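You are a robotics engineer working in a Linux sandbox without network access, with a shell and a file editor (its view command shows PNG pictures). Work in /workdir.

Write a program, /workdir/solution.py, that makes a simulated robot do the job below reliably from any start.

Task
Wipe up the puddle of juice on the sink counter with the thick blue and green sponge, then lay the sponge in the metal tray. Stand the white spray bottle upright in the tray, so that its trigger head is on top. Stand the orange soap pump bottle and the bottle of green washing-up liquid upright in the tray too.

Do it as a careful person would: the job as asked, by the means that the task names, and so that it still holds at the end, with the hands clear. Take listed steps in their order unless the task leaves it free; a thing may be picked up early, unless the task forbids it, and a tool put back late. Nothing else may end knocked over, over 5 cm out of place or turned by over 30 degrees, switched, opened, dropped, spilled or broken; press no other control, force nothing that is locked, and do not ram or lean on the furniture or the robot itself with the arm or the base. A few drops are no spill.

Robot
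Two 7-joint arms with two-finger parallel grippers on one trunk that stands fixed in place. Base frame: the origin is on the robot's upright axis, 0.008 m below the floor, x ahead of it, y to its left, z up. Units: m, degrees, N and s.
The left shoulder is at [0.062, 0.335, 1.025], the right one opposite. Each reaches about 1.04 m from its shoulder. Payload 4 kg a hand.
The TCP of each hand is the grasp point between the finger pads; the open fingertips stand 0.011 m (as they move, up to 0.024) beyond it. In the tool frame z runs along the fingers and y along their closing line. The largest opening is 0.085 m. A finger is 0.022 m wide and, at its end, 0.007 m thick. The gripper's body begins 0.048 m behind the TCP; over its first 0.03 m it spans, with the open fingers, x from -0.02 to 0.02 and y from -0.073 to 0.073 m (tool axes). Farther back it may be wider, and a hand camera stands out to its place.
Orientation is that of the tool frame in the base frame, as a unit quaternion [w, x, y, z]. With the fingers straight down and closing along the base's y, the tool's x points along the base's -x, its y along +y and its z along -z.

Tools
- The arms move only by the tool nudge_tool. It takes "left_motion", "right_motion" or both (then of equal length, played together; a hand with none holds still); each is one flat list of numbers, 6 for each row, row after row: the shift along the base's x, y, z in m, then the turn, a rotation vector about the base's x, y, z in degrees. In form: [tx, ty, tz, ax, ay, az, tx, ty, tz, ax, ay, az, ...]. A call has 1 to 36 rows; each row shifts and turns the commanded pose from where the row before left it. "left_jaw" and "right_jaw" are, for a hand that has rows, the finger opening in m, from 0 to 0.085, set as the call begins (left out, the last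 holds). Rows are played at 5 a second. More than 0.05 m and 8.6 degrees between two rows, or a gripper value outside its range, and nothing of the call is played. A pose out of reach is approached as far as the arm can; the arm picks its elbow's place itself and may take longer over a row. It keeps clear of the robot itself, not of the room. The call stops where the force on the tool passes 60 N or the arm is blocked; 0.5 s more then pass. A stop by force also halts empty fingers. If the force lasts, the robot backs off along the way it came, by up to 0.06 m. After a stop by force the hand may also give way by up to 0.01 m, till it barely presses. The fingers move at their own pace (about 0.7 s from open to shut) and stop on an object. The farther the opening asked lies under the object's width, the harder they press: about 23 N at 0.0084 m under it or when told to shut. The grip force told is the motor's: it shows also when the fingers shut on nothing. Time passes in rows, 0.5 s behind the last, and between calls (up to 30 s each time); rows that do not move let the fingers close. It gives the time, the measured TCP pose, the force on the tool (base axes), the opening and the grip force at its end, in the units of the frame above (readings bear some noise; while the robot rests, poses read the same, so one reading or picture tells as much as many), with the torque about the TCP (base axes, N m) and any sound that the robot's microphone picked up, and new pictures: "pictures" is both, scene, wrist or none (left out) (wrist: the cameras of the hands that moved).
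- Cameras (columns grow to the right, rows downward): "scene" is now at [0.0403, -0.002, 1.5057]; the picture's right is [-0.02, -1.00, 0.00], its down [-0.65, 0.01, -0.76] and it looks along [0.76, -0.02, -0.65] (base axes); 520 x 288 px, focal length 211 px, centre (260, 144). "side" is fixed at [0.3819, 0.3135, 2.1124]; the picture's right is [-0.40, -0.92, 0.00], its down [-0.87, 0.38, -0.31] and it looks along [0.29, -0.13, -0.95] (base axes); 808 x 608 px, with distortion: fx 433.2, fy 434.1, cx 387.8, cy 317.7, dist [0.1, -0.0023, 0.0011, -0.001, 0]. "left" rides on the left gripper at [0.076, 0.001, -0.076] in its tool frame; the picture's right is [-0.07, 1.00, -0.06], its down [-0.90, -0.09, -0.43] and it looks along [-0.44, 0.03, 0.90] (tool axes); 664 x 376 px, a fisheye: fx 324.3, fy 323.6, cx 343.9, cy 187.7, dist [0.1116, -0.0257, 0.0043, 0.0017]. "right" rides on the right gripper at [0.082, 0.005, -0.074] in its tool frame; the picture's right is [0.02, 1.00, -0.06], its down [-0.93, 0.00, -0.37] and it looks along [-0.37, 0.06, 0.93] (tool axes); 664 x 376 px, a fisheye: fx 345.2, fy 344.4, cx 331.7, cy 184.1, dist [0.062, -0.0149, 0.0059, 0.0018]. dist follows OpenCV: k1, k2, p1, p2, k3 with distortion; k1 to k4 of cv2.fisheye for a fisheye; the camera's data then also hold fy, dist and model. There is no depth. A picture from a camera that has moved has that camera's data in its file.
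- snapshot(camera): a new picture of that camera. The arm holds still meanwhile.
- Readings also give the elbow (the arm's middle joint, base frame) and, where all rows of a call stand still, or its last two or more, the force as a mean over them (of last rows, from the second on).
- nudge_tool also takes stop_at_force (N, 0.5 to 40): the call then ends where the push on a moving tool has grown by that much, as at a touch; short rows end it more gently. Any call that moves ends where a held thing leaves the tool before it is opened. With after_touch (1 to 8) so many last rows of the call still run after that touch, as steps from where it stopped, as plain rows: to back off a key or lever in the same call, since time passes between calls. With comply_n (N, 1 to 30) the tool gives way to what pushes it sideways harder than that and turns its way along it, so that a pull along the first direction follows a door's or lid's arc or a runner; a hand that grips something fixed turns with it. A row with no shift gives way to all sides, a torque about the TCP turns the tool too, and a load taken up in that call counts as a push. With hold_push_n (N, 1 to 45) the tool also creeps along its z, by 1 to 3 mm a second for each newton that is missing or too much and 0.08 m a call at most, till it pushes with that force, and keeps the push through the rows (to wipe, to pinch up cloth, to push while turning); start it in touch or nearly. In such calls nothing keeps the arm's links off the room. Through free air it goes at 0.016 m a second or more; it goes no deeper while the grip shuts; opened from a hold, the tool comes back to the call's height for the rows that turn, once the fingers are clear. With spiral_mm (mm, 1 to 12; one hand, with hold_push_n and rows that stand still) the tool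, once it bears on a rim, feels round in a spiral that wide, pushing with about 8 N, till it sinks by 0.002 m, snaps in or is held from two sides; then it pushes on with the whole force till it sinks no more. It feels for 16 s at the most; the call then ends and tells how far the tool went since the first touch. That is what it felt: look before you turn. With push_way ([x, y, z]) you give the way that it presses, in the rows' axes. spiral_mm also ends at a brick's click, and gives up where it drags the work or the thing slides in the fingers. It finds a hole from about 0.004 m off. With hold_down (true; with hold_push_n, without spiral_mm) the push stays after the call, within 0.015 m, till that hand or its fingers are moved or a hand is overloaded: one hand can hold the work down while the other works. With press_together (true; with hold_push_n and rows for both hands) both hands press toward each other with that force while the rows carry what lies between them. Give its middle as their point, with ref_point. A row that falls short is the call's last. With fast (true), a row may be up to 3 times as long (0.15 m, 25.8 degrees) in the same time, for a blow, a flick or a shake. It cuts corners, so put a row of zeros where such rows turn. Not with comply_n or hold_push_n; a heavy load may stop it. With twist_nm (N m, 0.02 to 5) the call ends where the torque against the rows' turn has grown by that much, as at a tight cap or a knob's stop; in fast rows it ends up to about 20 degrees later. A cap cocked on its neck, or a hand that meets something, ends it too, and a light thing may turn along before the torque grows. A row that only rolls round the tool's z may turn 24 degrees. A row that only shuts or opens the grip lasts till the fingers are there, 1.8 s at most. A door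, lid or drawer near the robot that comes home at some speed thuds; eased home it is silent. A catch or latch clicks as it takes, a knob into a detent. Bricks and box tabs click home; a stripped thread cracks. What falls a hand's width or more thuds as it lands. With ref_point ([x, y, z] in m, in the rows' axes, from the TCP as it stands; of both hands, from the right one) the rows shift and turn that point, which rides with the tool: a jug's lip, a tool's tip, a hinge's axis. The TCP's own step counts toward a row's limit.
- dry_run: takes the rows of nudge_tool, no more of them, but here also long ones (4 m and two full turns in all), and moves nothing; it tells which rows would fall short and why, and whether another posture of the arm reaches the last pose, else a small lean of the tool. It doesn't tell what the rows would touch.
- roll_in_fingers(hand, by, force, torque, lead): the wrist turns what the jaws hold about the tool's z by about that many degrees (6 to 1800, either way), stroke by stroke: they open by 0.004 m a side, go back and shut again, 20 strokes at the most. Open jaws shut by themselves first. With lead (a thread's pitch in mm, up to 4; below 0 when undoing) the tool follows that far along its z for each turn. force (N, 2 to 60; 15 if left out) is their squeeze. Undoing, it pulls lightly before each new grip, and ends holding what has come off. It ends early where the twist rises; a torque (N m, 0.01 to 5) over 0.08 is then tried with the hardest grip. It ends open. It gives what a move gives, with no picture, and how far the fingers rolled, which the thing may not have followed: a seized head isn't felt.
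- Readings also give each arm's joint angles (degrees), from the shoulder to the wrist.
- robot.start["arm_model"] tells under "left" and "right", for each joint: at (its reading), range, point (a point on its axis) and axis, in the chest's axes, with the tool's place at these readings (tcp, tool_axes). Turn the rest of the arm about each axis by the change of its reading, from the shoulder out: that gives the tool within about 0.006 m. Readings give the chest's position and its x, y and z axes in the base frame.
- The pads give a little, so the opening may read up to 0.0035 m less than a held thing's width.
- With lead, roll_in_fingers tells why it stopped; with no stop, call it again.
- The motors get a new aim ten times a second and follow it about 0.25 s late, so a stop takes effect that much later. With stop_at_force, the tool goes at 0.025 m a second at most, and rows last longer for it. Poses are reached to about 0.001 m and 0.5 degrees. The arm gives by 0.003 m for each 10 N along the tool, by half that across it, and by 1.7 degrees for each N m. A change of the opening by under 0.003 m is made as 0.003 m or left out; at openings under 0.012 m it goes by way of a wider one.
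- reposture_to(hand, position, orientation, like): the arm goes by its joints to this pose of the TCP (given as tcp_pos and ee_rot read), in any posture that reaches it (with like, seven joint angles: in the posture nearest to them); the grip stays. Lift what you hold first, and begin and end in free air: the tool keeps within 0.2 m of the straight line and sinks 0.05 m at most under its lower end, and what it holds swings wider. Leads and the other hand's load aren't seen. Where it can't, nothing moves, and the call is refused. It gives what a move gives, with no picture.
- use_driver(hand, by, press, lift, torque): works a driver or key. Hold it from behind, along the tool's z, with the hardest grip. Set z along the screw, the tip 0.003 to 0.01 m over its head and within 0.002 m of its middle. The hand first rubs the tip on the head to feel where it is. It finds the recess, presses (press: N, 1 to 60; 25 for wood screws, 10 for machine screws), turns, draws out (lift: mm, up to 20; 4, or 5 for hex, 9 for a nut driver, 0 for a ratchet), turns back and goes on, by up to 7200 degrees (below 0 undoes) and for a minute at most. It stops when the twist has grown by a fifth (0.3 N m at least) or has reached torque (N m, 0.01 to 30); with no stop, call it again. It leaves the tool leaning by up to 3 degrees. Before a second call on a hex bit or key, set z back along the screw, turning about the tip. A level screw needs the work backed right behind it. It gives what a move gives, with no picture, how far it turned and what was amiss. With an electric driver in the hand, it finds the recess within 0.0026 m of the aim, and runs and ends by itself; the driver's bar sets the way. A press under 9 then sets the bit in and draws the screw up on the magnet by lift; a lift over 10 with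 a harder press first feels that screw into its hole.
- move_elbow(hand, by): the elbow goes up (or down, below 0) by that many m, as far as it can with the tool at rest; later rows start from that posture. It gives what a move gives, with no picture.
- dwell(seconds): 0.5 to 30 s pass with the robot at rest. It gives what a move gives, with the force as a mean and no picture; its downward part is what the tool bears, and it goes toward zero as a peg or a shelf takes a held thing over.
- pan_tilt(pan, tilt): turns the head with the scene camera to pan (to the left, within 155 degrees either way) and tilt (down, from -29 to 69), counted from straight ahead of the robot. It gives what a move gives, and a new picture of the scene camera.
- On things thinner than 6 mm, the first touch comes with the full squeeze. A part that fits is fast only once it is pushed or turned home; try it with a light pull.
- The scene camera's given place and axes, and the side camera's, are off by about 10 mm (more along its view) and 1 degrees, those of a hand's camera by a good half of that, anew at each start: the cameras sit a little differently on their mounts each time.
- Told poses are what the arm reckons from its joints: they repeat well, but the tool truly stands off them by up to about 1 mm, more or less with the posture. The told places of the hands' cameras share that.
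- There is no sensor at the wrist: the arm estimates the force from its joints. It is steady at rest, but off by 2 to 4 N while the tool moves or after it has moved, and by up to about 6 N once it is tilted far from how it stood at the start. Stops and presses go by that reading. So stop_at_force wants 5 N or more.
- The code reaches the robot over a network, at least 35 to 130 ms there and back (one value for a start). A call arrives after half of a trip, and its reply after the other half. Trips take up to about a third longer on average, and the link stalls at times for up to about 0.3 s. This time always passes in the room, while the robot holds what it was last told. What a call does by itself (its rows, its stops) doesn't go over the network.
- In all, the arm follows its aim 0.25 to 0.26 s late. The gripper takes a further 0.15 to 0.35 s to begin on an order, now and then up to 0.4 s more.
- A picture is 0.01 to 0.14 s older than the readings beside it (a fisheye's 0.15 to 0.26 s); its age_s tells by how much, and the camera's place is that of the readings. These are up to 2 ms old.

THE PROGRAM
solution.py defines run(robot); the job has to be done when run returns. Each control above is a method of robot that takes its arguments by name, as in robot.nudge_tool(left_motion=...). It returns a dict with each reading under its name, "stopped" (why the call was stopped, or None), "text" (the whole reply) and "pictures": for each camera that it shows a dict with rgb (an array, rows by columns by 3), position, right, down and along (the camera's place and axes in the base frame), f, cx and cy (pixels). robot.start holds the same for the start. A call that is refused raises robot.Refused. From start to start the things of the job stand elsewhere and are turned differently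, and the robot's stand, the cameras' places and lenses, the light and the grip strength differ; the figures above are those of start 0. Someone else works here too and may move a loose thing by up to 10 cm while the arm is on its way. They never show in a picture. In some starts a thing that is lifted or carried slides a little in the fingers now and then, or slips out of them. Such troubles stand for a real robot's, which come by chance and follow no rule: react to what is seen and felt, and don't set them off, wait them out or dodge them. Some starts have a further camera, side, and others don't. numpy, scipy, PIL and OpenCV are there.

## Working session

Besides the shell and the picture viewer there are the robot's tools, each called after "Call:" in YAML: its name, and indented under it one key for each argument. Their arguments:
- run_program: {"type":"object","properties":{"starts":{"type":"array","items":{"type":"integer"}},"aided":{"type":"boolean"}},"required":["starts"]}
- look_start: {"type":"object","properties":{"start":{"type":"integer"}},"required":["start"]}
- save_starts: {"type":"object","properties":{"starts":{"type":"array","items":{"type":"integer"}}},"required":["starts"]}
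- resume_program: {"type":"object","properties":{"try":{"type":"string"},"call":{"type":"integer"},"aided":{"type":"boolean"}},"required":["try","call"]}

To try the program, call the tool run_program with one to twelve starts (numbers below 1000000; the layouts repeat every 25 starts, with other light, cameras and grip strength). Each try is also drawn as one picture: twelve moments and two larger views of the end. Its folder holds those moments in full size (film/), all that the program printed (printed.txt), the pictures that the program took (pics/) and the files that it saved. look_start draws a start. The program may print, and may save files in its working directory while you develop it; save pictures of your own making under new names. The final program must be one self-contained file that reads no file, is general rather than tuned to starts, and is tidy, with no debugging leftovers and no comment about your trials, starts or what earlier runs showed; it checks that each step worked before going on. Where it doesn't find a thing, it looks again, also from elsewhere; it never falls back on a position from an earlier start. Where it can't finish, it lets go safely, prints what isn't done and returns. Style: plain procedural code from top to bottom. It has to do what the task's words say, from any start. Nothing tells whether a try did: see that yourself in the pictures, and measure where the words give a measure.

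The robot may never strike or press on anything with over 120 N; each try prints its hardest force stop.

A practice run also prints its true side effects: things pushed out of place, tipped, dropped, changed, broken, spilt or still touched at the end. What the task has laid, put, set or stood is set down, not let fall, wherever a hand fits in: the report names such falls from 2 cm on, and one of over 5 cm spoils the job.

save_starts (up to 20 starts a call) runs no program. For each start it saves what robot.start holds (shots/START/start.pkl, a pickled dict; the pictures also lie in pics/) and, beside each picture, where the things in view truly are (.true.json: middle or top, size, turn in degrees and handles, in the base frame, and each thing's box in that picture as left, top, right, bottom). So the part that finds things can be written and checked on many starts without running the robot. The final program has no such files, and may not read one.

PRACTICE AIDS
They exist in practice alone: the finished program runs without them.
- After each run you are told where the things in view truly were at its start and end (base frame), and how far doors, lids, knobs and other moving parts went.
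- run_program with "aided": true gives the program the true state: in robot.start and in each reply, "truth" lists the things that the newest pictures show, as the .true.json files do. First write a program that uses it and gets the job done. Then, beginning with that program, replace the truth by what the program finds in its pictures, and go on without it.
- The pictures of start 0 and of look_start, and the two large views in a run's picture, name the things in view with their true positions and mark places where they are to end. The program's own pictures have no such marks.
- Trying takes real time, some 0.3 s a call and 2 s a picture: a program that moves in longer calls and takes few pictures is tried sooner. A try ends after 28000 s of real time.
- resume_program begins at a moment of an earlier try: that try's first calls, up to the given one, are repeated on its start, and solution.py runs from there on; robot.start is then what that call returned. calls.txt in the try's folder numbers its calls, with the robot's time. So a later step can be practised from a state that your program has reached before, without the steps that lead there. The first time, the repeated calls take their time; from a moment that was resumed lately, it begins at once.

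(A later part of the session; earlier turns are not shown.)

```bash
cd /workdir && cat src/70_job.py
```

```text
# ---------------------------------------------------------------- handling a thing

def pick(world, name, goals):
    """Takes a thing with a grasp that suits the goals, and looks at it twice more on the way in."""
    plan, before = plan_pick(world, name, goals), world.things[name]
    if plan.cost > HOPELESS:
        raise RuntimeError("there is no safe way to take the " + name)
    hand = plan.hold.hand
    swing(world, hand, plan.route[0])
    go(world, hand, plan.route, **{hand + "_jaw": plan.opening})
    for far, near in ((0.08, 0.05), (0.04, 0.02)):
        if name not in refresh(world, look(world)):
            raise RuntimeError("the " + name + " isn't where it was")
        place = world.things[name]
        if name in (SOAP, LIQUID) and tilt_of(place) < 10:
            place = pose(place[:3, 3], before[:3, :3])
        if length((place - before)[:3, 3]) > 0.018 or length(turn_between(before, place)) > 20:
            raise RuntimeError("the " + name + " has been moved")
        arrival = place @ np.linalg.inv(before) @ plan.arrival
        go(world, hand, [backed(arrival, far), backed(arrival, near)], 0.015)
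    move(world, hand, [arrival], 0.005, stop_at_force=12)
    if length((tool_pose(world.reading, hand) - arrival)[:3, 3]) > 0.008:
        raise RuntimeError("the fingers didn't get around the " + name)
    width = set_jaw(world, hand, SPONGE_SQUEEZE if name == SPONGE else 0)
    if not (grips(world, hand) and 0.018 < width < plan.hold.width + 0.015):
        raise RuntimeError("the fingers didn't close on the " + name + " as they should")
    world.hold = plan.hold


def grips(world, hand):
    """Whether the fingers press on something."""
    return world.reading[hand + "_width"] > 0.004 and world.reading[hand + "_grip_force"] > 1.5


def inspect_hold(world):
    """Checks that the thing is still in the hand and how it sits there, and updates the others.
    Gives the pictures."""
    hold = world.hold
    if not grips(world, hold.hand):
        raise RuntimeError("the " + hold.name + " slipped out of the fingers")
    views = look(world)
    world.things[hold.name] = locate_in_hand(world, hold, views)
    hold.grip = np.linalg.inv(world.things[hold.name]) @ tool_pose(world.reading, hold.hand)
    refresh(world, views)
    return views


def next_leg(world, path):
    """The part of a carrying path up to the next halt: after the lift, before the tray's rim, or
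    after a hand's breadth. Over the rim it halts only with a thing that is still being turned upright."""
    hold, path = world.hold, steps(path, 0.015, 4)
    places = path @ np.linalg.inv(hold.grip)
    lifted = level_of(hold.name, places) - world.height - LIFT
    clear = (rim_distance(world, hold.name, places) > 0.015) | (places[:, 2, 2] < 0.95)
    for index in range(2, len(path) - 3):
        if clear[index] and lifted[index] > -0.003 and (lifted[0] < -0.015 or not clear[index + 1] or index > 8):
            return path[:index + 1]
    return path


def carry(world, goals):
    """Brings the held thing gently over one of the goals, and gives that goal. The hold is
    inspected at every halt; a thing that has slid in the fingers is carried no farther."""
    hold = world.hold
    outline = corners(SHAPES[hold.name])
    for _ in range(20):
        raise_elbow(world, hold.hand)
        now = tool_pose(world.reading, hold.hand)
        place = now @ np.linalg.inv(hold.grip)
        plan = plan_carry(world, hold, joint_angles(world.reading, hold.hand), now, goals())
        if plan.cost > HOPELESS:
            break
        if length((transform(plan.goal, outline) - transform(place, outline))[:, :2]).max() < 0.022:
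            go(world, hold.hand, [shifted(plan.goal, max((place - plan.goal)[2, 3], 0.008) * UP) @ hold.grip], 0.01)
            return plan.goal
        leg = next_leg(world, plan.path)
        for stretch in np.array_split(leg, len(leg) // 15 + 1):
            raise_elbow(world, hold.hand)
            go(world, hold.hand, stretch, 0.02)
        inspect_hold(world)
        if (hold.grip - hold.taken)[2, 3] > 0.013:
            raise RuntimeError("the " + hold.name + " has slid in the fingers")
    raise RuntimeError("there is no safe way to carry the " + hold.name)


def touch_down(world, goal):
    """Lowers the held thing until it is felt to touch down. A bottle that hangs by its pump's head
    is lowered by sight, since a touch would press the pump."""
    hold = world.hold
    if hold.name == SOAP and hold.grip[2, 3] > PUMP:
        move(world, hold.hand, [goal @ hold.grip], 0.002, stop_at_force=5)
    elif not move(world, hold.hand, [shifted(goal @ hold.grip, -0.02 * UP)], 0.004, stop_at_force=6):
        raise RuntimeError("the " + hold.name + " didn't touch down")


def lower(world, hand, depth):
    """Lowers a hand by this much, or until it meets something, and leaves no pressure on that."""
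    aim = shifted(tool_pose(world.reading, hand), -depth * UP)
    if not move(world, hand, [aim], 0.004, stop_at_force=8):
        now = tool_pose(world.reading, hand)
        if (now - aim)[2, 3] > 0.002:
            move(world, hand, [shifted(now, (now - aim)[2, 3] * UP)])


def open_wide(world, hand, name):
    """Opens the fingers around a thing as far as the others and the counter leave room."""
    now, points = tool_pose(world.reading, hand), obstacles(world, name)
    openings = np.linspace(min(world.reading[hand + "_width"] + 0.012, OPEN), OPEN, 6)
    way_out = steps([now, backed(now, 0.085)])
    costs = np.array([hand_cramp(world, hand, way_out, opening, points).max() for opening in openings])
    set_jaw(world, hand, openings[np.argmin(costs - 100 * openings * (costs < 20))])


def level_fingers(world, hand):
    """If one finger is lower than the other, eases the grip and rolls the hand level about that finger."""
    now = tool_pose(world.reading, hand)
    slope = np.degrees(np.arcsin(now[2, 1]))
    if abs(slope) > 4:
        width = set_jaw(world, hand, min(world.reading[hand + "_width"] + 0.007, OPEN))
        finger = now[:3, 3] - np.sign(slope) * width / 2 * now[:3, 1]
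        roll = turn(slope * direction(heading_of(now[:3, 1]) + 90))
        move(world, hand, [pose(finger, roll) @ shifted(now, -finger)], 0.005)


def leave_stem(world, hand):
    """Opens the fingers from the pump's stem, where they have hardly any play. The wrist dips to clear
    the spout, and both fingers bear on the collar, so that they slide off it together."""
    now = tool_pose(world.reading, hand)
    move(world, hand, [pose(now[:3, 3] - 0.007 * UP, turn(3 * np.cross(now[:3, 2], UP)) @ now[:3, :3])], 0.004)
    set_jaw(world, hand, 0.034)


def follows_hand(world, hand, name):
    """Whether a bottle has come along with the open fingers, and if so, notes where it is. It is then
    out of its place, or the soap bottle's orange lies over a pad."""
    views, before = look(world), world.things[name]
    own = next(view for view in views if view.camera == hand)
    for pad in hand_boxes(world.reading[hand + "_width"])[:2]:
        points = transform(tool_pose(world.reading, hand), grid(*np.linspace(*pad, 7)[1:-1].T))
        if name == SOAP and sample(own.colours["orange"], project(own, points)).mean() > 0.2:
            world.things[name] = pose((*points.mean(0)[:2], before[2, 3]), before[:3, :3])
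            return True
    place, quality = find(world, name, views, before[:3, 3])
    if quality < LIKE[name] / 2 or not 0.018 < length((place - before)[:3, 3]) < 0.07:
        return False
    world.things[name] = place
    return True


def leave_standing(world, hand, name):
    """Frees the fingers from a standing bottle, which may hang on one of them by a ledge. They sink
    as they open, and again as long as the bottle is seen to follow them."""
    if world.reading[hand + "_width"] < STEM_GRIP:
        leave_stem(world, hand)
    level_fingers(world, hand)
    set_jaw(world, hand, min(world.reading[hand + "_width"] + 0.014, OPEN))
    lower(world, hand, 0.005)
    open_wide(world, hand, name)
    height = (tool_pose(world.reading, hand) - world.things[name])[2, 3]
    if name == SOAP and COLLAR < height < PUMP:
        lower(world, hand, height - COLLAR)
    for _ in range(3):
        now = tool_pose(world.reading, hand)
        move(world, hand, [backed(now, 0.025)], 0.01)
        if not follows_hand(world, hand, name):
            break
        lower(world, hand, 0.009 + (tool_pose(world.reading, hand) - now)[2, 3])
        aside = np.clip((world.things[name] - now)[:3, 3] @ now[:3, 1], -0.03, 0.03)
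        free = shifted(tool_pose(world.reading, hand), 0.002 * UP)
        move(world, hand, [free, free @ pose((0, aside, 0))], 0.005)


def release(world, hand):
    """Opens the fingers and draws them away."""
    name, world.hold = world.hold and world.hold.name, None
    if name in BOTTLES and grips(world, hand) and tilt_of(world.things[name]) < 45:
        leave_standing(world, hand, name)
    else:
        open_wide(world, hand, name)
    move(world, hand, [backed(tool_pose(world.reading, hand), 0.06)], 0.02)


def set_down(world, goals):
    """Brings the held thing to one of the goals, and lets go once it rests there."""
    name, hand = world.hold.name, world.hold.hand
    for _ in range(3):
        goal = carry(world, goals)
        touch_down(world, goal)
        inspect_hold(world)
        place = world.things[name]
        rest = at_level(name, settled(world, name, place), level_of(name, goal))
        if length(turn_between(place, rest)) < (25 if name == SPONGE else 6) and (place - rest)[2, 3] < 0.013:
            world.things[name] = rest
            release(world, hand)
            return
    raise RuntimeError("the " + name + " doesn't come to rest")


def let_go(world):
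    """After trouble: sets down what is held, and frees the fingers."""
    if world.hold and grips(world, world.hold.hand):
        name, hand = world.hold.name, world.hold.hand
        try:
            inspect_hold(world)
            world.hold.taken = world.hold.grip
            place = settled(world, name, world.things[name])
            goals = spare_goals(world, name, [place], lambda poses: 80 * length((poses - place)[:, :2, 3])
                                + 0.08 * length(turn_between(place, poses)))
            set_down(world, lambda: goals)
        except (RuntimeError, world.robot.Refused):
            lower(world, hand, 2 * LIFT)
    for hand in HANDS:
        if grips(world, hand) or world.hold and world.hold.hand == hand:
            release(world, hand)


# ---------------------------------------------------------------- the steps of the job

def needs_wiping(world):
    return world.puddle is not None and not world.puddle.gone and world.puddle.passes < PASSES


def wipe(world):
    """Takes the sponge, sets it down beside the puddle and presses it to and fro across it,
    until no juice is seen any more."""
    puddle, middle = world.puddle, world.puddle.outline.mean(0)
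    end = length(puddle.outline - middle).max()
    lane = max(end - 0.025, 0.01)
    strokes = np.array([(0, -end - 0.045, 0), (0, end, 0), (lane, end, 0), (lane, -end, 0), (-lane, -end, 0),
                        (-lane, end, 0), (0, end, 0), (0, -end, 0)])
    sweep = strokes - strokes[0]

    def goals():
        poses = pose(middle, turn_about_z(np.arange(0, 360, 15))) @ pose(strokes[0])
        on_tray = depth_in_tray(world, transform(poses[:, None] @ pose(sweep), corners(SHAPES[SPONGE])))
        return make_goals(poses, cramp(np.minimum(-on_tray.max((1, 2)), ROOM)), sweep)

    pick(world, SPONGE, goals())
    while needs_wiping(world):
        goal, hand = carry(world, goals), world.hold.hand
        above = tool_pose(world.reading, hand)
        touch_down(world, goal)
        path = shifted(tool_pose(world.reading, hand), sweep @ goal[:3, :3].T)
        if move(world, hand, path, 0.02, hold_push_n=8, push_way=[0, 0, -1]):
            raise RuntimeError(world.reading["stopped"])
        go(world, hand, [shifted(tool_pose(world.reading, hand), 0.03 * UP), above], 0.02)
        puddle.passes, puddle.gone = puddle.passes + 1, not juice_left(world, inspect_hold(world))


def put_in_tray(world, name, corner=None):
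    """Takes a thing, unless it is in the hand already, and sets it down upright in the tray."""
    def goals():
        result = tray_goals(world, name, TRAY_CORNERS)
        result.costs += 1.5 * np.resize([corner not in (None, other) for other in TRAY_CORNERS], len(result.costs))
        return result

    if not world.hold:
        pick(world, name, goals())
    set_down(world, goals)


def handy_goals(world, name):
    """Other places for a thing, near the tray: upright, or else lying close by with its top toward the wall."""
    place = world.things[name]

    def extra_cost(poses):
        tops = transform(poses, [GRASPS[name][0].grip[:3, 3]])[:, 0]
        reach = np.min([length((tops - arm.shoulder)[:, :2]) for arm in world.arms.values()], 0)
        lying = 3 + 4 * ramp(reach, 0.5, 0.7) + 2 * ramp(poses[:, :3, 2] @ world.wallward, 0.7, -0.7)
        unmoved = ramp(length((poses - place)[:, :2, 3]), 0.06, 0)
        return 10 * ramp(-depth_in_tray(world, tops), 0.15, 0.45) + 10 * unmoved + lying * (poses[:, 2, 2] < 0.5)

    return spare_goals(world, name, [upright(place), place], extra_cost)


def bring_nearer(world, name):
    """Moves a thing to where it can be taken with a better grasp."""
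    goals = handy_goals(world, name)
    pick(world, name, goals)
    set_down(world, lambda: goals)


def in_tray(world, name):
    if name not in world.things or TRAY not in world.things:
        return False
    place = world.things[name]
    return (depth_in_tray(world, transform(place, SHAPES[name][0][1])).min() > -0.004
            and (name == SPONGE or tilt_of(place) < 10))


def work(world):
    """Does the steps in their order. After each, and after any trouble, it takes stock and goes on
    with what is still to do; a thing that keeps failing waits until the others are done."""
    attempts = dict.fromkeys((SPONGE,) + BOTTLES, 0)
    while TRAY in world.things:
        wet = needs_wiping(world)
        left = [name for name in attempts if name in world.things and attempts[name] < ATTEMPTS
                and (name == SPONGE and wet or not in_tray(world, name))]
        if not left:
            break
        left = [name for name in left if attempts[name] < ATTEMPTS - 3] or left
        name = left[0]
        try:
            if name == SPONGE and wet:
                wipe(world)
                put_in_tray(world, name)
            else:
                name, corner = choose_corner(world, left if name == SOAP else [name], left)
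                if corner:
                    put_in_tray(world, name, corner)
                else:
                    bring_nearer(world, name)
        except (RuntimeError, world.robot.Refused) as trouble:
            print("Trouble:", trouble)
            let_go(world)
        attempts[name] += 1
        for hand in HANDS:
            park(world, hand)
        take_stock(world, look(world))


def run(robot):
    start = robot.start
    world = SimpleNamespace(robot=robot, reading=start, facing=start["head pan, tilt"][0], hold=None, puddle=None,
                            arms={hand: arm_from_model(start, hand) for hand in HANDS}, things={}, shapes=dict(SHAPES),
                            mounts={camera: np.eye(4) for camera in ("scene",) + HANDS}, casts={})
    survey(world)
    work(world)
    undone = [] if world.puddle and world.puddle.gone else ["the puddle isn't wiped up"]
    for name in (SPONGE,) + BOTTLES:
        if not in_tray(world, name):
            undone.append("the " + name + " isn't in the tray as asked")
    print("Not done: " + "; ".join(undone) + "." if undone else "Done.")
```

```bash
cd /workdir && cat lab_variants.py; echo ------; cat lab_tail.py; echo ------; cat head_tail.py; echo -----; cat hook_tail.py; echo -----; cat resume3_tail.py; echo ----; cat debug_tail.py; cat fn.sh
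```

```text
TRIALS, PITCHES, HEIGHTS, YAW = 60, (12, 20, 20, 32), (0.148, 0.155), -121
def v0(w):
    set_jaw(w, H, w.reading[H + '_width'] + 0.014); lower(w, H, 0.005); set_jaw(w, H, OPEN)
def v1(w):
    _press(w, 0.007); set_jaw(w, H, 0.034); v0(w)
def v2(w):
    _press(w, 0.007); set_jaw(w, H, 0.028); lower(w, H, _height(w) - 0.137); set_jaw(w, H, OPEN)
def v4(w):
    set_jaw(w, H, OPEN)
VARIANTS = dict(v0=v0, v1=v1, v2=v2, v4=v4)
------


# ---- practice rig: stages holds in the gap under the pump's head and compares ways of opening
def survey(world):
    d = _pk.load(open('/workdir/runs/059_start2/look04.pkl', 'rb'))
    vars(world).update({k: v for k, v in d['world'].items() if k != 'reading'})
H = 'right'
def _tool(w): return tool_pose(w.reading, H)
def _see(w):
    w.robot.snapshot(camera='scene'); t = _L.truth[SOAP]; return np.array(t['centre']), t['yaw'], t['tilt']
def _press(w, d): move(w, H, [shifted(_tool(w), -d * UP)], 0.004)
def _height(w): return _tool(w)[2, 3] - 0.925
exec(open('/workdir/lab_variants.py').read())
def work(w):
    rng = np.random.default_rng(); home = np.array([0.86, -0.19, 0.925]); wedged = 0
    c, yaw, tilt = _see(w)
    for n in range(TRIALS):
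        if not wedged:
            pitch, h, heading = rng.choice(PITCHES), rng.uniform(*HEIGHTS), 33 + rng.uniform(-25, 15)
            move(w, H, [backed(pose((*c[:2], 0.925 + 0.13), tool_axes(heading, pitch)), 0.008)], 0.02)
            set_jaw(w, H, 0.029)
            move(w, H, [backed(pose((*c[:2], 0.925 + h), tool_axes(heading, pitch)), rng.uniform(0.002, 0.009))], 0.01)
        set_jaw(w, H, 0)
        move(w, H, [shifted(_tool(w), 0.02 * UP)], 0.01)
        width = w.reading[H + '_width']
        c, yaw, tilt = _see(w)
        if width < 0.004:
            _log('LAB lost', tilt); set_jaw(w, H, OPEN); wedged = 0
            c, yaw, tilt = _see(w)
            if tilt > 20: break
            continue
        t = _tool(w); g = t[:3, 3] + 0.005 * t[:3, 2]
        lean = (g - c) / length(g - c); err = rng.uniform(-3, 3, 2)
        fix = turn(np.degrees(np.cross(lean, UP)) + (*err, 0)); fix = turn_about_z(np.clip(wrap(2 * (YAW - yaw)) / 2, -8, 8)) @ fix
        aim = pose((*home[:2], g[2]), fix) @ shifted(t, -g)
        move(w, H, [aim], 0.01)
        move(w, H, [shifted(aim, -0.04 * UP)], 0.004, stop_at_force=6)
        z = _height(w); p = np.degrees(np.arcsin(-aim[2, 2]))
        v = rng.choice(list(VARIANTS)); note = VARIANTS[v](w)
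        c, yaw, tilt = _see(w)
        off = (c - _tool(w)[:3, 3]) @ _tool(w)[:3, 1]
        _log('LAB', v, 'again' if wedged else 'first', 'w %.4f z %.3f pitch %.0f err %s -> sank %.0f off %.0f tilt %d yaw %.0f' % (width, z, p, _r(err, 0), 1000 * (z - _height(w)), off * 1000, tilt, yaw), note or '', 'WEDGED' if abs(off) > 0.025 else 'ok')
        wedged = abs(off) > 0.025
        if tilt > 30: break
------


# ---- practice harness: goes on from a logged look at which the soap hangs by its pump's head
def survey(world):
    ds = [_pk.load(open('/workdir/runs/%s/look%02d.pkl' % c, 'rb')) for c in (('030_start2',26),('032_start80',27),('033_start100',34),('033_start107',22),('021_start61',23))]
    d = min(ds, key=lambda d: length(np.subtract(d['world']['reading'][d['world']['hold'].hand + '_tcp_pos'], world.reading[d['world']['hold'].hand + '_tcp_pos'])))
    vars(world).update({k: v for k, v in d['world'].items() if k not in ('reading', 'shapes')})
    world.hold.taken = world.hold.grip
    inspect_hold(world)
    let_go(world)
    for hand in HANDS:
        park(world, hand)
    look(world)
def work(world): pass
-----


# ---- practice harness: the release of 050_start2, from before the opening or from the wide opening on
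def survey(world):
    global set_jaw, lower, PUMP
    d = _pk.load(open('/workdir/runs/050_start2/look03.pkl', 'rb'))
    vars(world).update({k: v for k, v in d['world'].items() if k != 'reading'})
    hand, name = world.hold.hand, world.hold.name
    if grips(world, hand):
        release(world, hand)
    else:
        world.hold, sj, lo, PUMP = None, set_jaw, lower, 0
        def set_jaw(*a): globals()['set_jaw'] = sj
        def lower(*a): globals()['lower'] = lo
        leave_standing(world, hand, name)
        move(world, hand, [backed(tool_pose(world.reading, hand), 0.06)], 0.02)
    park(world, hand)
    look(world)
def work(world): pass
-----


# ---- practice harness: goes on from the slip of 035_start5115 (call 148)
def survey(world):
    d = _pk.load(open('/workdir/runs/036_start5115/look23.pkl', 'rb'))
    vars(world).update({k: v for k, v in d['world'].items() if k != 'reading'})
    tool = tool_pose(world.reading, 'left')
    tool[2, 3] = world.things[SOAP][2, 3] + 0.132
    grip = np.linalg.inv(world.things[SOAP]) @ tool
    _log('GRIP', _r(grip[:3, 3]), 'az', heading_of(grip[:3, 2]), 'pitch', np.degrees(np.arcsin(-grip[2, 2])), world.reading['left_width'], world.reading['left_grip_force'])
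    world.hold = SimpleNamespace(name=SOAP, hand='left', grip=grip, taken=grip, width=0.026)
    let_go(world)
    for hand in HANDS:
        park(world, hand)
    take_stock(world, look(world))
def work(world): pass
----


# ================================================================ development logging
import pickle as _pk, time as _time, traceback as _tb
_L = SimpleNamespace(f=None, n=0, truth={}, k=0, clock=0)
_NAMES = {'spray bottle': SPRAY, 'hand soap bottle': SOAP, 'washing-up liquid bottle': LIQUID, 'baking tray': TRAY, 'sponge': SPONGE}
_MID = {SPRAY: (0.003, 0, 0.135), SOAP: (0, 0, 0.069), LIQUID: (0, 0, 0.1015), TRAY: (0, 0, 0.0125), SPONGE: (0, 0, 0.016), TOWEL: (0, 0, 0)}
def wrap(a): return (a + 180) % 360 - 180
def _log(*a):
    print('%6.1f' % _L.clock, *a, file=_L.f, flush=True)
def _r(v, k=3): return np.round(np.asarray(v, float), k).tolist()
def _err(name, place):
    c = transform(place, [_MID[name]])[0]; t = _L.truth.get(name)
    s = '%s at %s yaw %.0f tilt %.0f' % (name[:6], _r(c), heading_of(place[:3, 0]), tilt_of(place))
    if t: s += ' ERR %s' % np.int32(np.round((c - t['centre']) * 1000)).tolist() + (' dyaw %.0f truetilt %s' % (wrap(2 * (heading_of(place[:3, 0]) - t['yaw'])) / 2, t['tilt']) if 'yaw' in t else '')
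    return s
class _Robot:
    def __init__(s, r): s.r, s.start, s.Refused = r, r.start, r.Refused
    def __getattr__(s, name):
        def call(**kw):
            _L.n += 1
            try: rep = getattr(s.r, name)(**kw)
            except s.Refused as e:
                _log('#%d' % _L.n, name, 'REFUSED', e); raise
            _L.clock = rep.get('clock', _L.clock); ch = ''
            for t in rep.get('truth') or []:
                n = _NAMES.get(t['name'])
                if n:
                    o = _L.truth.get(n)
                    if o and (length(np.subtract(o['centre'], t['centre'])) > 0.0025 or abs(o.get('tilt', 0) - t.get('tilt', 0)) > 1): ch += ' T:%s %s y%s t%s' % (n[:4], t['centre'], t.get('yaw'), t.get('tilt'))
                    _L.truth[n] = t
            if name != 'snapshot':
                h = kw.get('hand') or ('left' if 'left_motion' in kw else 'right')
                _log('#%d' % _L.n, name[:5], h[0], len(kw.get(h + '_motion', [])) // 6, {k: v for k, v in kw.items() if k[-6:] != 'motion' and k not in ('hand', 'position', 'orientation', 'like', 'push_way')} or '', rep[h + '_tcp_pos'], 'F', rep[h + '_force'], 'w', rep[h + '_width'], rep[h + '_grip_force'], 'q', np.int32(rep[h + '_joint angles']).tolist(), (rep['stopped'] or '').replace('the force on the tool changed by as much as was asked', 'FORCE')[11:130], [(k, rep[k]) for k in rep if k not in s.start and 'allow' not in k and k != 'taken' and 'mean f' not in k and 'stopped in' not in k] or '', ch)
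            elif ch: _log('#%d' % _L.n, 'snap', ch)
            return rep
        return call
def _dump(world, views, tag):
    _L.k += 1
    w = {k: v for k, v in vars(world).items() if k not in ('robot', 'reading', 'views')}
    strip = lambda r: {k: v for k, v in r.items() if k != 'pictures'}
    vs = [dict({k: x for k, x in vars(v).items() if k not in ('colours', 'hidden')}, reading=strip(v.reading), rgb=cv2.imencode('.png', v.rgb)[1]) for v in views]
    _pk.dump(dict(world=dict(w, reading=strip(world.reading)), views=vs, truth=dict(_L.truth), call=_L.n), open('look%02d.pkl' % _L.k, 'wb'))
    _log('LOOK', _L.k, tag)
def _hook(name, after):
    f = globals()[name]
    def g(*a, **k):
        r = f(*a, **k); after(r, *a, **k); return r
    globals()[name] = g
_hook('look', lambda r, w, *a, **k: _dump(w, r, ''))
_hook('find_counter', lambda r, w, v: _dump(w, v, 'survey h %.4f front %.3f back %.3f' % (w.height, w.front, w.back)))
_hook('find', lambda r, w, n, *a, **k: _log('  find', k or '', _err(n, r[0]), 'q %.2f' % r[1]))
_hook('relocate', lambda r, w, n, *a, **k: _log('  reloc', r, _err(n, w.things[n])))
_hook('locate_in_hand', lambda r, w, h, v: _log('  INHAND', _err(h.name, r), 'slid %.0f' % (1000 * (np.linalg.inv(r) @ tool_pose(w.reading, h.hand) - h.taken)[2, 3]), '| before', _err(h.name, w.things[h.name])[6:]))
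_hook('find_puddle', lambda r, *a, **k: _log('  puddle', r and (_r(r.outline.mean(0)), 'tint %.3f' % r.tint)))
_hook('redness', lambda r, *a: _log('  redness', len(r), _r(np.percentile(np.r_[r, 0], (50, 98)))))
def _plan(p, w, n, *a, **k):
    if 'effort' not in k:
        if not np.isfinite(p.cost): return _log('PICK', n, 'none')
        g = p.hold.grip
        _log('PICK %s %s az %.0f pitch %.0f h %.3f skew %.0f cost %.1f' % (n, p.hold.hand, heading_of(g[:3, 2] + 1e-3 * g[:3, 0]), np.degrees(np.arcsin(-g[2, 2])), g[2, 3], length(turn_between(w.things[n] @ g, p.arrival)), p.cost))
_hook('plan_pick', _plan)
_run, _print = run, print
def print(*a, **k):
    _print(*a, **k)
    if 'file' not in k: _log('PRINT', *a)
def run(robot):
    _L.f = open('log.txt', 'w'); _L.n = _L.k = 0; _L.truth = {}; t = _time.time()
    try: _run(_Robot(robot))
    except Exception: _log(_tb.format_exc()); raise
    _log('END real %.0f s cpu %.0f s' % (_time.time() - t, _time.process_time()))
L () 
{ 
    grep -v "reloc \|LOOK" runs/$1/log.txt | awk -v a=$2 -v b=$3 '$1>a && $1<b' | sed "s/; the commanded pose.*got//; s/ | before.*//; s/, approached as far as the arm can//" | cut -c1-${4:-250}
}
T () { # T run before after : log around each trouble
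  for t in $(grep "PRINT Trouble" runs/$1/log.txt | awk '{print $1}' | uniq | head -${4:-3}); do grep PICK runs/$1/log.txt | awk -v t=$t '$1<t' | tail -1; L $1 $(python3 -c "print($t-$2)") $(python3 -c "print($t+$3)") 330 | sed 's/ q \[[^]]*\]//; s/; the commanded.*one//; s/stop_at_force/saf/' | cut -c1-200; echo; done; }
S () { L $1 ${2:-0} ${3:-9999} 330 | sed 's/ q \[[^]]*\]//; s/; the commanded.*one//; s/stop_at_force/saf/' | cut -c1-${4:-200}; }
R () { grep -v "reloc\|LOOK" runs/$1/log.txt | sed "s/; the commanded pose.*got//; s/ | before.*//; s/, approached as far as the arm can//; s/ q \[[^]]*\]//; s/; the commanded.*one//; s/stop_at_force/saf/" | cut -c1-${2:-200}; }
```

```bash
cd /workdir && cat src/10_geometry.py src/15_shapes.py src/20_robot.py src/60_act.py
```

```text
"""Wipes up the puddle with the sponge and puts the sponge and three bottles into the tray.

The things are found by fitting simple solid models to the colours in the pictures. Every
move is planned against those models, and every step is checked by sight or touch.
Poses are 4 x 4 matrices in the base frame; lengths are in metres, angles in degrees.
"""
from types import SimpleNamespace

import cv2
import numpy as np
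from scipy import ndimage
from scipy.spatial import cKDTree
from scipy.spatial.transform import Rotation

HANDS = ("left", "right")
SIDE = {"left": 1, "right": -1}
SPONGE, TRAY, TOWEL = "sponge", "tray", "paper towel"
SPRAY, SOAP, LIQUID = "spray bottle", "soap bottle", "washing-up liquid"
BOTTLES = (SPRAY, SOAP, LIQUID)
UP = np.array([0.0, 0.0, 1.0])
OPEN = 0.085                    # widest opening of the fingers
RIM, TRAY_FLOOR = 0.025, 0.004  # heights of the tray above the counter
LIFT = 0.046                    # height above the counter at which things are carried
SPONGE_SQUEEZE = 0.044          # opening with which the soft sponge is held
STEM_GRIP = 0.012               # opening under which the soap bottle is held by its pump's stem
COLLAR, PUMP = 0.135, 0.167     # heights on the soap bottle between which that stem lies
HOVER = 0.1                     # distance from which the hand looks at a thing before it closes in
ROOM = 0.05                     # clearance beyond which more is of no use
HOPELESS = 25                   # cost from which on a plan is given up
ATTEMPTS = 9                    # how often a thing is tried at the most
PASSES = 3                      # how often the puddle is wiped at the most
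TRAY_CORNERS = ((1, 1), (1, -1), (-1, 1), (-1, -1))


# ---------------------------------------------------------------- geometry

def pose(position=(0, 0, 0), axes=np.eye(3)):
    """One pose or a stack of poses from positions and rotation matrices."""
    position, axes = np.asarray(position, float), np.asarray(axes, float)
    result = np.zeros(np.broadcast_shapes(position.shape[:-1], axes.shape[:-2]) + (4, 4))
    result[..., :3, :3], result[..., :3, 3], result[..., 3, 3] = axes, position, 1
    return result


def turn(vector):
    return Rotation.from_rotvec(vector, degrees=True).as_matrix()


def turn_about_z(angle):
    return turn(np.multiply.outer(angle, UP))


def turn_between(first, second):
    """The rotation vector that turns the first pose into the second."""
    return Rotation.from_matrix(second[..., :3, :3] @ first[:3, :3].T).as_rotvec(degrees=True)


def transform(poses, points):
    return np.asarray(points) @ np.swapaxes(poses[..., :3, :3], -1, -2) + poses[..., None, :3, 3]


def shifted(poses, shift):
    return pose(poses[..., :3, 3] + shift, poses[..., :3, :3])


def blend(first, second, shares):
    """Poses on the straight way from one pose to another."""
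    shares = np.asarray(shares, float)[:, None]
    return pose(first[:3, 3] + shares * (second[:3, 3] - first[:3, 3]),
                turn(shares * turn_between(first, second)) @ first[:3, :3])


def steps(path, shift=0.04, spin=8):
    """Poses along a path, no more than this shift and turn apart."""
    result = [[path[0]]]
    for first, second in zip(path, path[1:]):
        count = int(np.ceil(max(length((second - first)[:3, 3]) / shift, length(turn_between(first, second)) / spin)))
        if count:
            result.append(blend(first, second, np.arange(1, count + 1) / count))
    return np.concatenate(result)


def backed(poses, distance):
    """Tool poses drawn back along the fingers."""
    return poses @ pose(-distance * UP)


def heading_of(vector):
    return np.degrees(np.arctan2(vector[..., 1], vector[..., 0]))


def direction(heading):
    return turn_about_z(heading)[..., 0]


def length(vectors):
    return np.linalg.norm(vectors, axis=-1)


def tilt_of(thing_pose):
    return np.degrees(np.arccos(np.clip(thing_pose[2, 2], -1, 1)))


def tool_axes(heading, pitch):
    """Fingers along a heading and pitched down, closing level, with the camera on top."""
    level = np.array([[0, 0, 1], [0, -1, 0], [1, 0, 0]], float)
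    return turn_about_z(heading) @ turn(np.multiply.outer(pitch, [0, 1, 0])) @ level


def grid(*axes):
    return np.stack(np.meshgrid(*axes, indexing="ij"), -1).reshape(-1, len(axes)).astype(float)


def climb(score, start, strides, rounds):
    """Pattern search for a maximum; the strides are halved in each round."""
    best = np.array(start, float)
    top = score(best)
    for halvings in range(rounds):
        for _ in range(12):
            before = best
            for stride in np.diag(strides) / 2 ** halvings:
                for guess in (best + stride, best - stride):
                    value = score(guess)
                    if value > top:
                        best, top = guess, value
                        break
            if best is before:
                break
            value = score(2 * best - before)
            if value > top:
                best, top = 2 * best - before, value
    return best, top


# ---------------------------------------------------------------- shapes of the things
# A shape is a list of convex parts (colour, corner points). Its origin is the middle of its
# foot, z points to its top and x lies along its broad side.

def ovals(*rings):
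    """Points of a solid with oval sections, each given as height, half width and half depth."""
    around = direction(np.arange(0, 360, 22.5))
    return np.concatenate([around * (wide, deep, 0) + UP * height for height, wide, deep in rings])


def cylinder(low, high, radius):
    return ovals((low, radius, radius), (high, radius, radius))


def slab(half_depth, *outline):
    return np.array([(x, y, z) for x, z in outline for y in (-half_depth, half_depth)])


def block(half_length, half_width, low, high, rounding):
    around = direction(np.arange(15, 360, 30))
    outline = np.sign(around) * (half_length - rounding, half_width - rounding, 0) + around * rounding
    return np.r_[outline + UP * low, outline + UP * high]


def tray_shape(size):
    return [("clear", block(size / 2, size * 0.361, 0, 0.02, 0.005)),
            ("grey", block(size / 2, size * 0.361, RIM - 0.001, RIM, 0.005))]


SHAPES = {
    TRAY: tray_shape(0.36),
    TOWEL: [("white", cylinder(0.02, 0.28, 0.046)),
            ("white", slab(0.008, (0, 0.28), (0.075, 0.28), (0.16, 0.125), (0.03, 0.1))),
            ("white", slab(0.008, (0.16, 0.125), (0.215, 0.02), (0.205, 0.005), (0.03, 0.1))),
            ("clear", cylinder(0, 0.02, 0.08)),
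            ("clear", cylinder(0.28, 0.312, 0.012))],
    SPONGE: [("foam", block(0.045, 0.03, 0, 0.023, 0.005)),
             ("green", block(0.045, 0.03, 0.024, 0.032, 0.005))],
    SPRAY: [("label", ovals((0, 0.048, 0.026), (0.008, 0.0515, 0.029), (0.1, 0.052, 0.029))),
            ("white", ovals((0.1, 0.052, 0.029), (0.115, 0.049, 0.028), (0.13, 0.042, 0.025),
                            (0.183, 0.0138, 0.0138))),
            ("white", cylinder(0.183, 0.208, 0.0135)),
            ("teal", cylinder(0.208, 0.227, 0.016)),
            ("teal", cylinder(0.227, 0.24, 0.0105)),
            ("teal", slab(0.0075, (0.031, 0.244), (0.039, 0.246), (0.045, 0.222), (0.038, 0.222))),
            ("teal", slab(0.0075, (0.045, 0.222), (0.038, 0.222), (0.036, 0.203), (0.042, 0.203))),
            ("teal", slab(0.008, (0.045, 0.252), (0.058, 0.252), (0.058, 0.268), (0.045, 0.268))),
            ("white", slab(0.012, (0.045, 0.248), (0.045, 0.27), (-0.022, 0.268), (-0.032, 0.258),
                           (-0.02, 0.238), (0.015, 0.24))),
            ("white", slab(0.012, (-0.032, 0.258), (-0.04, 0.233), (-0.035, 0.227), (-0.02, 0.238)))],
    SOAP: [("orange", ovals((0, 0.026, 0.017), (0.008, 0.0305, 0.0205), (0.058, 0.033, 0.0225),
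                            (0.102, 0.0245, 0.018), (0.12, 0.013, 0.013))),
           ("orange", cylinder(0.12, 0.138, 0.013)),
           ("clear", cylinder(0.138, 0.162, 0.004)),
           ("orange", cylinder(0.162, 0.172, 0.012)),
           ("orange", slab(0.0035, (0, 0.164), (0.038, 0.164), (0.038, 0.171), (0, 0.171)) @ turn_about_z(127))],
    LIQUID: [("glossy green", ovals((0, 0.04, 0.023), (0.01, 0.042, 0.0248), (0.099, 0.042, 0.0248))),
             ("green", ovals((0.099, 0.042, 0.0248))),
             ("plastic", ovals((0.099, 0.044, 0.0265), (0.12, 0.044, 0.0265), (0.135, 0.04, 0.024),
                               (0.176, 0.0135, 0.0135))),
             ("cap", cylinder(0.176, 0.203, 0.015))],
}


def corners(shape):
    return np.concatenate([points for _, points in shape])


def filled(shape, spacing=0.013):
    """Points that fill a shape."""
    shares = np.linspace(0, 1, 15)[:, None, None, None]
    points = np.concatenate([(part + shares * (part[:, None] - part)).reshape(-1, 3) for _, part in shape])
    return points[np.unique(np.round(points / spacing) @ [1, 1e3, 1e6], return_index=True)[1]]


BULK = {name: filled(shape) for name, shape in SHAPES.items() if name != TRAY}
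BOXES = {name: np.array([(part.min(0), part.max(0)) for _, part in shape]) for name, shape in SHAPES.items()}
WEIGHT = {SPONGE: 0.3, SPRAY: 8.0, SOAP: 2.7, LIQUID: 3.5}  # newtons


# ---------------------------------------------------------------- the robot's body

def tool_pose(reading, hand):
    w, x, y, z = reading[hand + "_ee_rot"]
    return pose(reading[hand + "_tcp_pos"], Rotation.from_quat([x, y, z, w]).as_matrix())


def joint_angles(reading, hand):
    return np.array(reading[hand + "_joint angles"])


def arm_from_model(start, hand):
    model, chest = start["arm_model"][hand], np.array(start["chest position"])
    arm = SimpleNamespace(at=np.array(model["at"]), limits=np.array(model["range"]),
                          points=chest + model["point"], axes=np.array(model["axis"]),
                          tool=pose(chest + model["tcp"], np.transpose(model["tool_axes"])))
    tool, points, axes = forward(arm, np.zeros(7))
    arm.shoulder = np.array([*points[0, :2], points[1, 2]])
    arm.upper, arm.fore, arm.hand = np.diff([*points[1::2, 2], tool[2, 3]])
    arm.signs = np.sign(axes.sum(1))
    return arm


def forward(arm, joints):
    """The tool pose, and a point and the axis of each joint."""
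    chain, points, axes = np.eye(4), [], []
    for point, axis, spin in zip(arm.points, arm.axes, turn(arm.axes * (joints - arm.at)[:, None])):
        points.append(chain[:3, :3] @ point + chain[:3, 3])
        axes.append(chain[:3, :3] @ axis)
        chain = chain @ pose(point - spin @ point, spin)
    return chain @ arm.tool, np.array(points), np.array(axes)


def fingertip(opening):
    """How far the fingertips stand beyond the TCP; the fingers swing on links."""
    return 0.057 * np.sqrt(1 - (opening / 0.114 - 0.094) ** 2) - 0.0323


def hand_boxes(opening):
    """The hand as boxes (lowest and highest corner) in the tool frame; the pads come first."""
    half, tip = opening / 2, fingertip(opening)
    finger = [[(-0.011, half, tip - 0.0375), (0.011, half + 0.0075, tip)],
              [(-0.008, half, tip - 0.04), (0.008, half + 0.014, tip - 0.01)],
              [(-0.0195, half, tip - 0.055), (0.0195, half + 0.014, tip - 0.038)],
              [(-0.014, half + 0.01, -0.08), (0.014, half + 0.032, tip - 0.044)]]
    boxes = [np.sort(np.array(box) * (1, side, 1), 0) for box in finger for side in (1, -1)]
    boxes += [[(-0.02, -0.05, -0.08), (0.02, 0.05, -0.048)],
              [(-0.02, -0.07, -0.11), (0.02, 0.07, -0.056)],
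              [(-0.038, -0.043, -0.15), (0.038, 0.043, -0.072)],
              [(0.03, -0.025, -0.115), (0.105, 0.025, -0.062)],
              [(0.03, -0.05, -0.175), (0.085, 0.05, -0.135)],
              [(-0.044, -0.044, -0.35), (0.044, 0.044, -0.14)]]
    return np.array(boxes)



# ---------------------------------------------------------------- moving and looking

# The hand's place as heading and distance from its shoulder, its pitch, and its turn toward the middle.
LOOKOUTS = ((25, 0.36, 36, 15), (-15, 0.5, 48, 5), (25, 0.58, 50, 20), (30, 0.45, 45, -25))


def rows(poses):
    return [float(value) for first, second in zip(poses, poses[1:])
            for value in (*(second - first)[:3, 3], *turn_between(first, second))]


def move(world, hand, path, pace=0.045, **options):
    """Moves a hand through some poses at so many metres a row. Tells whether it was stopped."""
    motion = rows(steps([tool_pose(world.reading, hand), *path], pace, min(8, 1 + 160 * pace))) + [0.0] * 6
    for first in range(0, len(motion), 6 * 36):
        world.reading = world.robot.nudge_tool(**{hand + "_motion": motion[first:first + 6 * 36]}, **options)
        if world.reading["stopped"]:
            return True
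    return False


def go(world, hand, path, pace=0.045, **options):
    """A move that has to arrive."""
    if move(world, hand, path, pace, **options):
        raise RuntimeError(world.reading["stopped"])
    if length((tool_pose(world.reading, hand) - path[-1])[:3, 3]) > 0.012:
        raise RuntimeError("the " + hand + " hand didn't get where it was sent")


def set_jaw(world, hand, opening):
    """Opens or shuts the fingers, and gives the opening that they reach."""
    world.reading = world.robot.nudge_tool(**{hand + "_motion": [0.0] * 6, hand + "_jaw": float(opening)})
    return world.reading[hand + "_width"]


def lookout(world, hand, station=0):
    """One of the poses high over the counter from which the hand's camera overlooks the work."""
    outward, reach, pitch, inward = LOOKOUTS[station]
    side, shoulder = SIDE[hand], world.arms[hand].shoulder
    return pose(shoulder + reach * direction(world.facing + side * outward) + 0.42 * UP,
                tool_axes(world.facing - side * inward, pitch))


def raise_elbow(world, hand):
    """Lifts the elbow if it has sunk sideways."""
    highest = wrist_and_elbow(world.arms[hand], tool_pose(world.reading, hand))[1]
    if world.reading[hand + "_elbow"][2] < highest[2] - 0.012:
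        world.reading = world.robot.move_elbow(hand=hand, by=0.3)


def swing(world, hand, place):
    """Brings an empty hand from one pose high over the things to another, if possible by its
    joints, so that the elbow ends up high and the wrist unwound."""
    x, y, z, w = Rotation.from_matrix(place[:3, :3]).as_quat().tolist()
    try:
        world.reading = world.robot.reposture_to(hand=hand, position=place[:3, 3].tolist(), orientation=[w, x, y, z],
                                                 like=ready_joints(world.arms[hand], place).tolist())
    except world.robot.Refused:
        move(world, hand, [place])


def raise_arm(world, hand):
    """Lifts the whole arm about its shoulder."""
    now, shoulder = tool_pose(world.reading, hand), world.arms[hand].shoulder
    lean = turn(20 * direction(heading_of(now[:3, 3] - shoulder) - 90))
    move(world, hand, [pose(shoulder, lean) @ shifted(now, -shoulder)])


def park(world, hand):
    """Takes an empty hand back to its lookout."""
    now, goal = tool_pose(world.reading, hand), lookout(world, hand)
    if length((goal - now)[:3, 3]) < 0.02:
        return
    route = plan_route(world, hand, now, world.reading[hand + "_width"], joint_angles(world.reading, hand))
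    move(world, hand, [shifted(now, 0.2 * UP)] if route.path is None else route.path)
    for _ in range(4):
        if tool_pose(world.reading, hand)[2, 3] > world.height + 0.36:
            swing(world, hand, goal)
            return
        raise_arm(world, hand)


def take_pictures(world, cameras=("scene",) + HANDS):
    return [make_view(world, camera, world.robot.snapshot(camera=camera)["pictures"][camera], world.reading)
            for camera in cameras]


def look(world, cameras=("scene",) + HANDS):
    if world.hold:
        world.things[world.hold.name] = tool_pose(world.reading, world.hold.hand) @ np.linalg.inv(world.hold.grip)
    return [classify(world, view) for view in take_pictures(world, cameras)]


def pictures_from(world, station):
    """Pictures that both hands take from another lookout."""
    for hand in HANDS:
        swing(world, hand, lookout(world, hand, station))
    views = take_pictures(world, HANDS)
    for hand in HANDS:
        swing(world, hand, lookout(world, hand))
    return views


def refresh(world, views):
    """Updates the things that aren't in a hand, and gives the names of those that were seen."""
    return [name for name in LIKE if name in world.things and name != TOWEL
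            and not (world.hold and world.hold.name == name) and relocate(world, name, views)]


def take_stock(world, views):
    """Finds all the things, and the puddle. What these pictures don't show is looked for from the
    other lookouts as well. A thing that none of them shows is forgotten."""
    for station in range(1, len(LOOKOUTS) + 1):
        seen, missing = refresh(world, views), []
        for name in LIKE:
            if name not in seen and not (name == TOWEL and name in world.things) and not search(world, name, views):
                missing.append(name)
        if world.puddle is None:
            world.puddle = find_puddle(world, views, 0.47 if station < len(LOOKOUTS) else 0.4)
        if station == len(LOOKOUTS) or world.puddle and set(missing) <= {TOWEL}:
            break
        views = views + [classify(world, view) for view in pictures_from(world, station)]
    for name in set(missing) - {TRAY}:
        world.things.pop(name, None)


def survey(world):
    """Raises the arms, and finds the counter and all that is on it."""
    start = world.reading
    for hand in HANDS:
        raise_arm(world, hand)
    for hand in HANDS:
        swing(world, hand, lookout(world, hand))
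    world.reading = world.robot.pan_tilt(pan=world.facing, tilt=40)
    views = [make_view(world, "scene", world.reading["pictures"]["scene"], world.reading)]
    views += take_pictures(world, HANDS) + pictures_from(world, 1)
    calibrate(world, views + [make_view(world, hand, start["pictures"][hand], start) for hand in HANDS])
    find_counter(world, views)
    take_stock(world, views)
```

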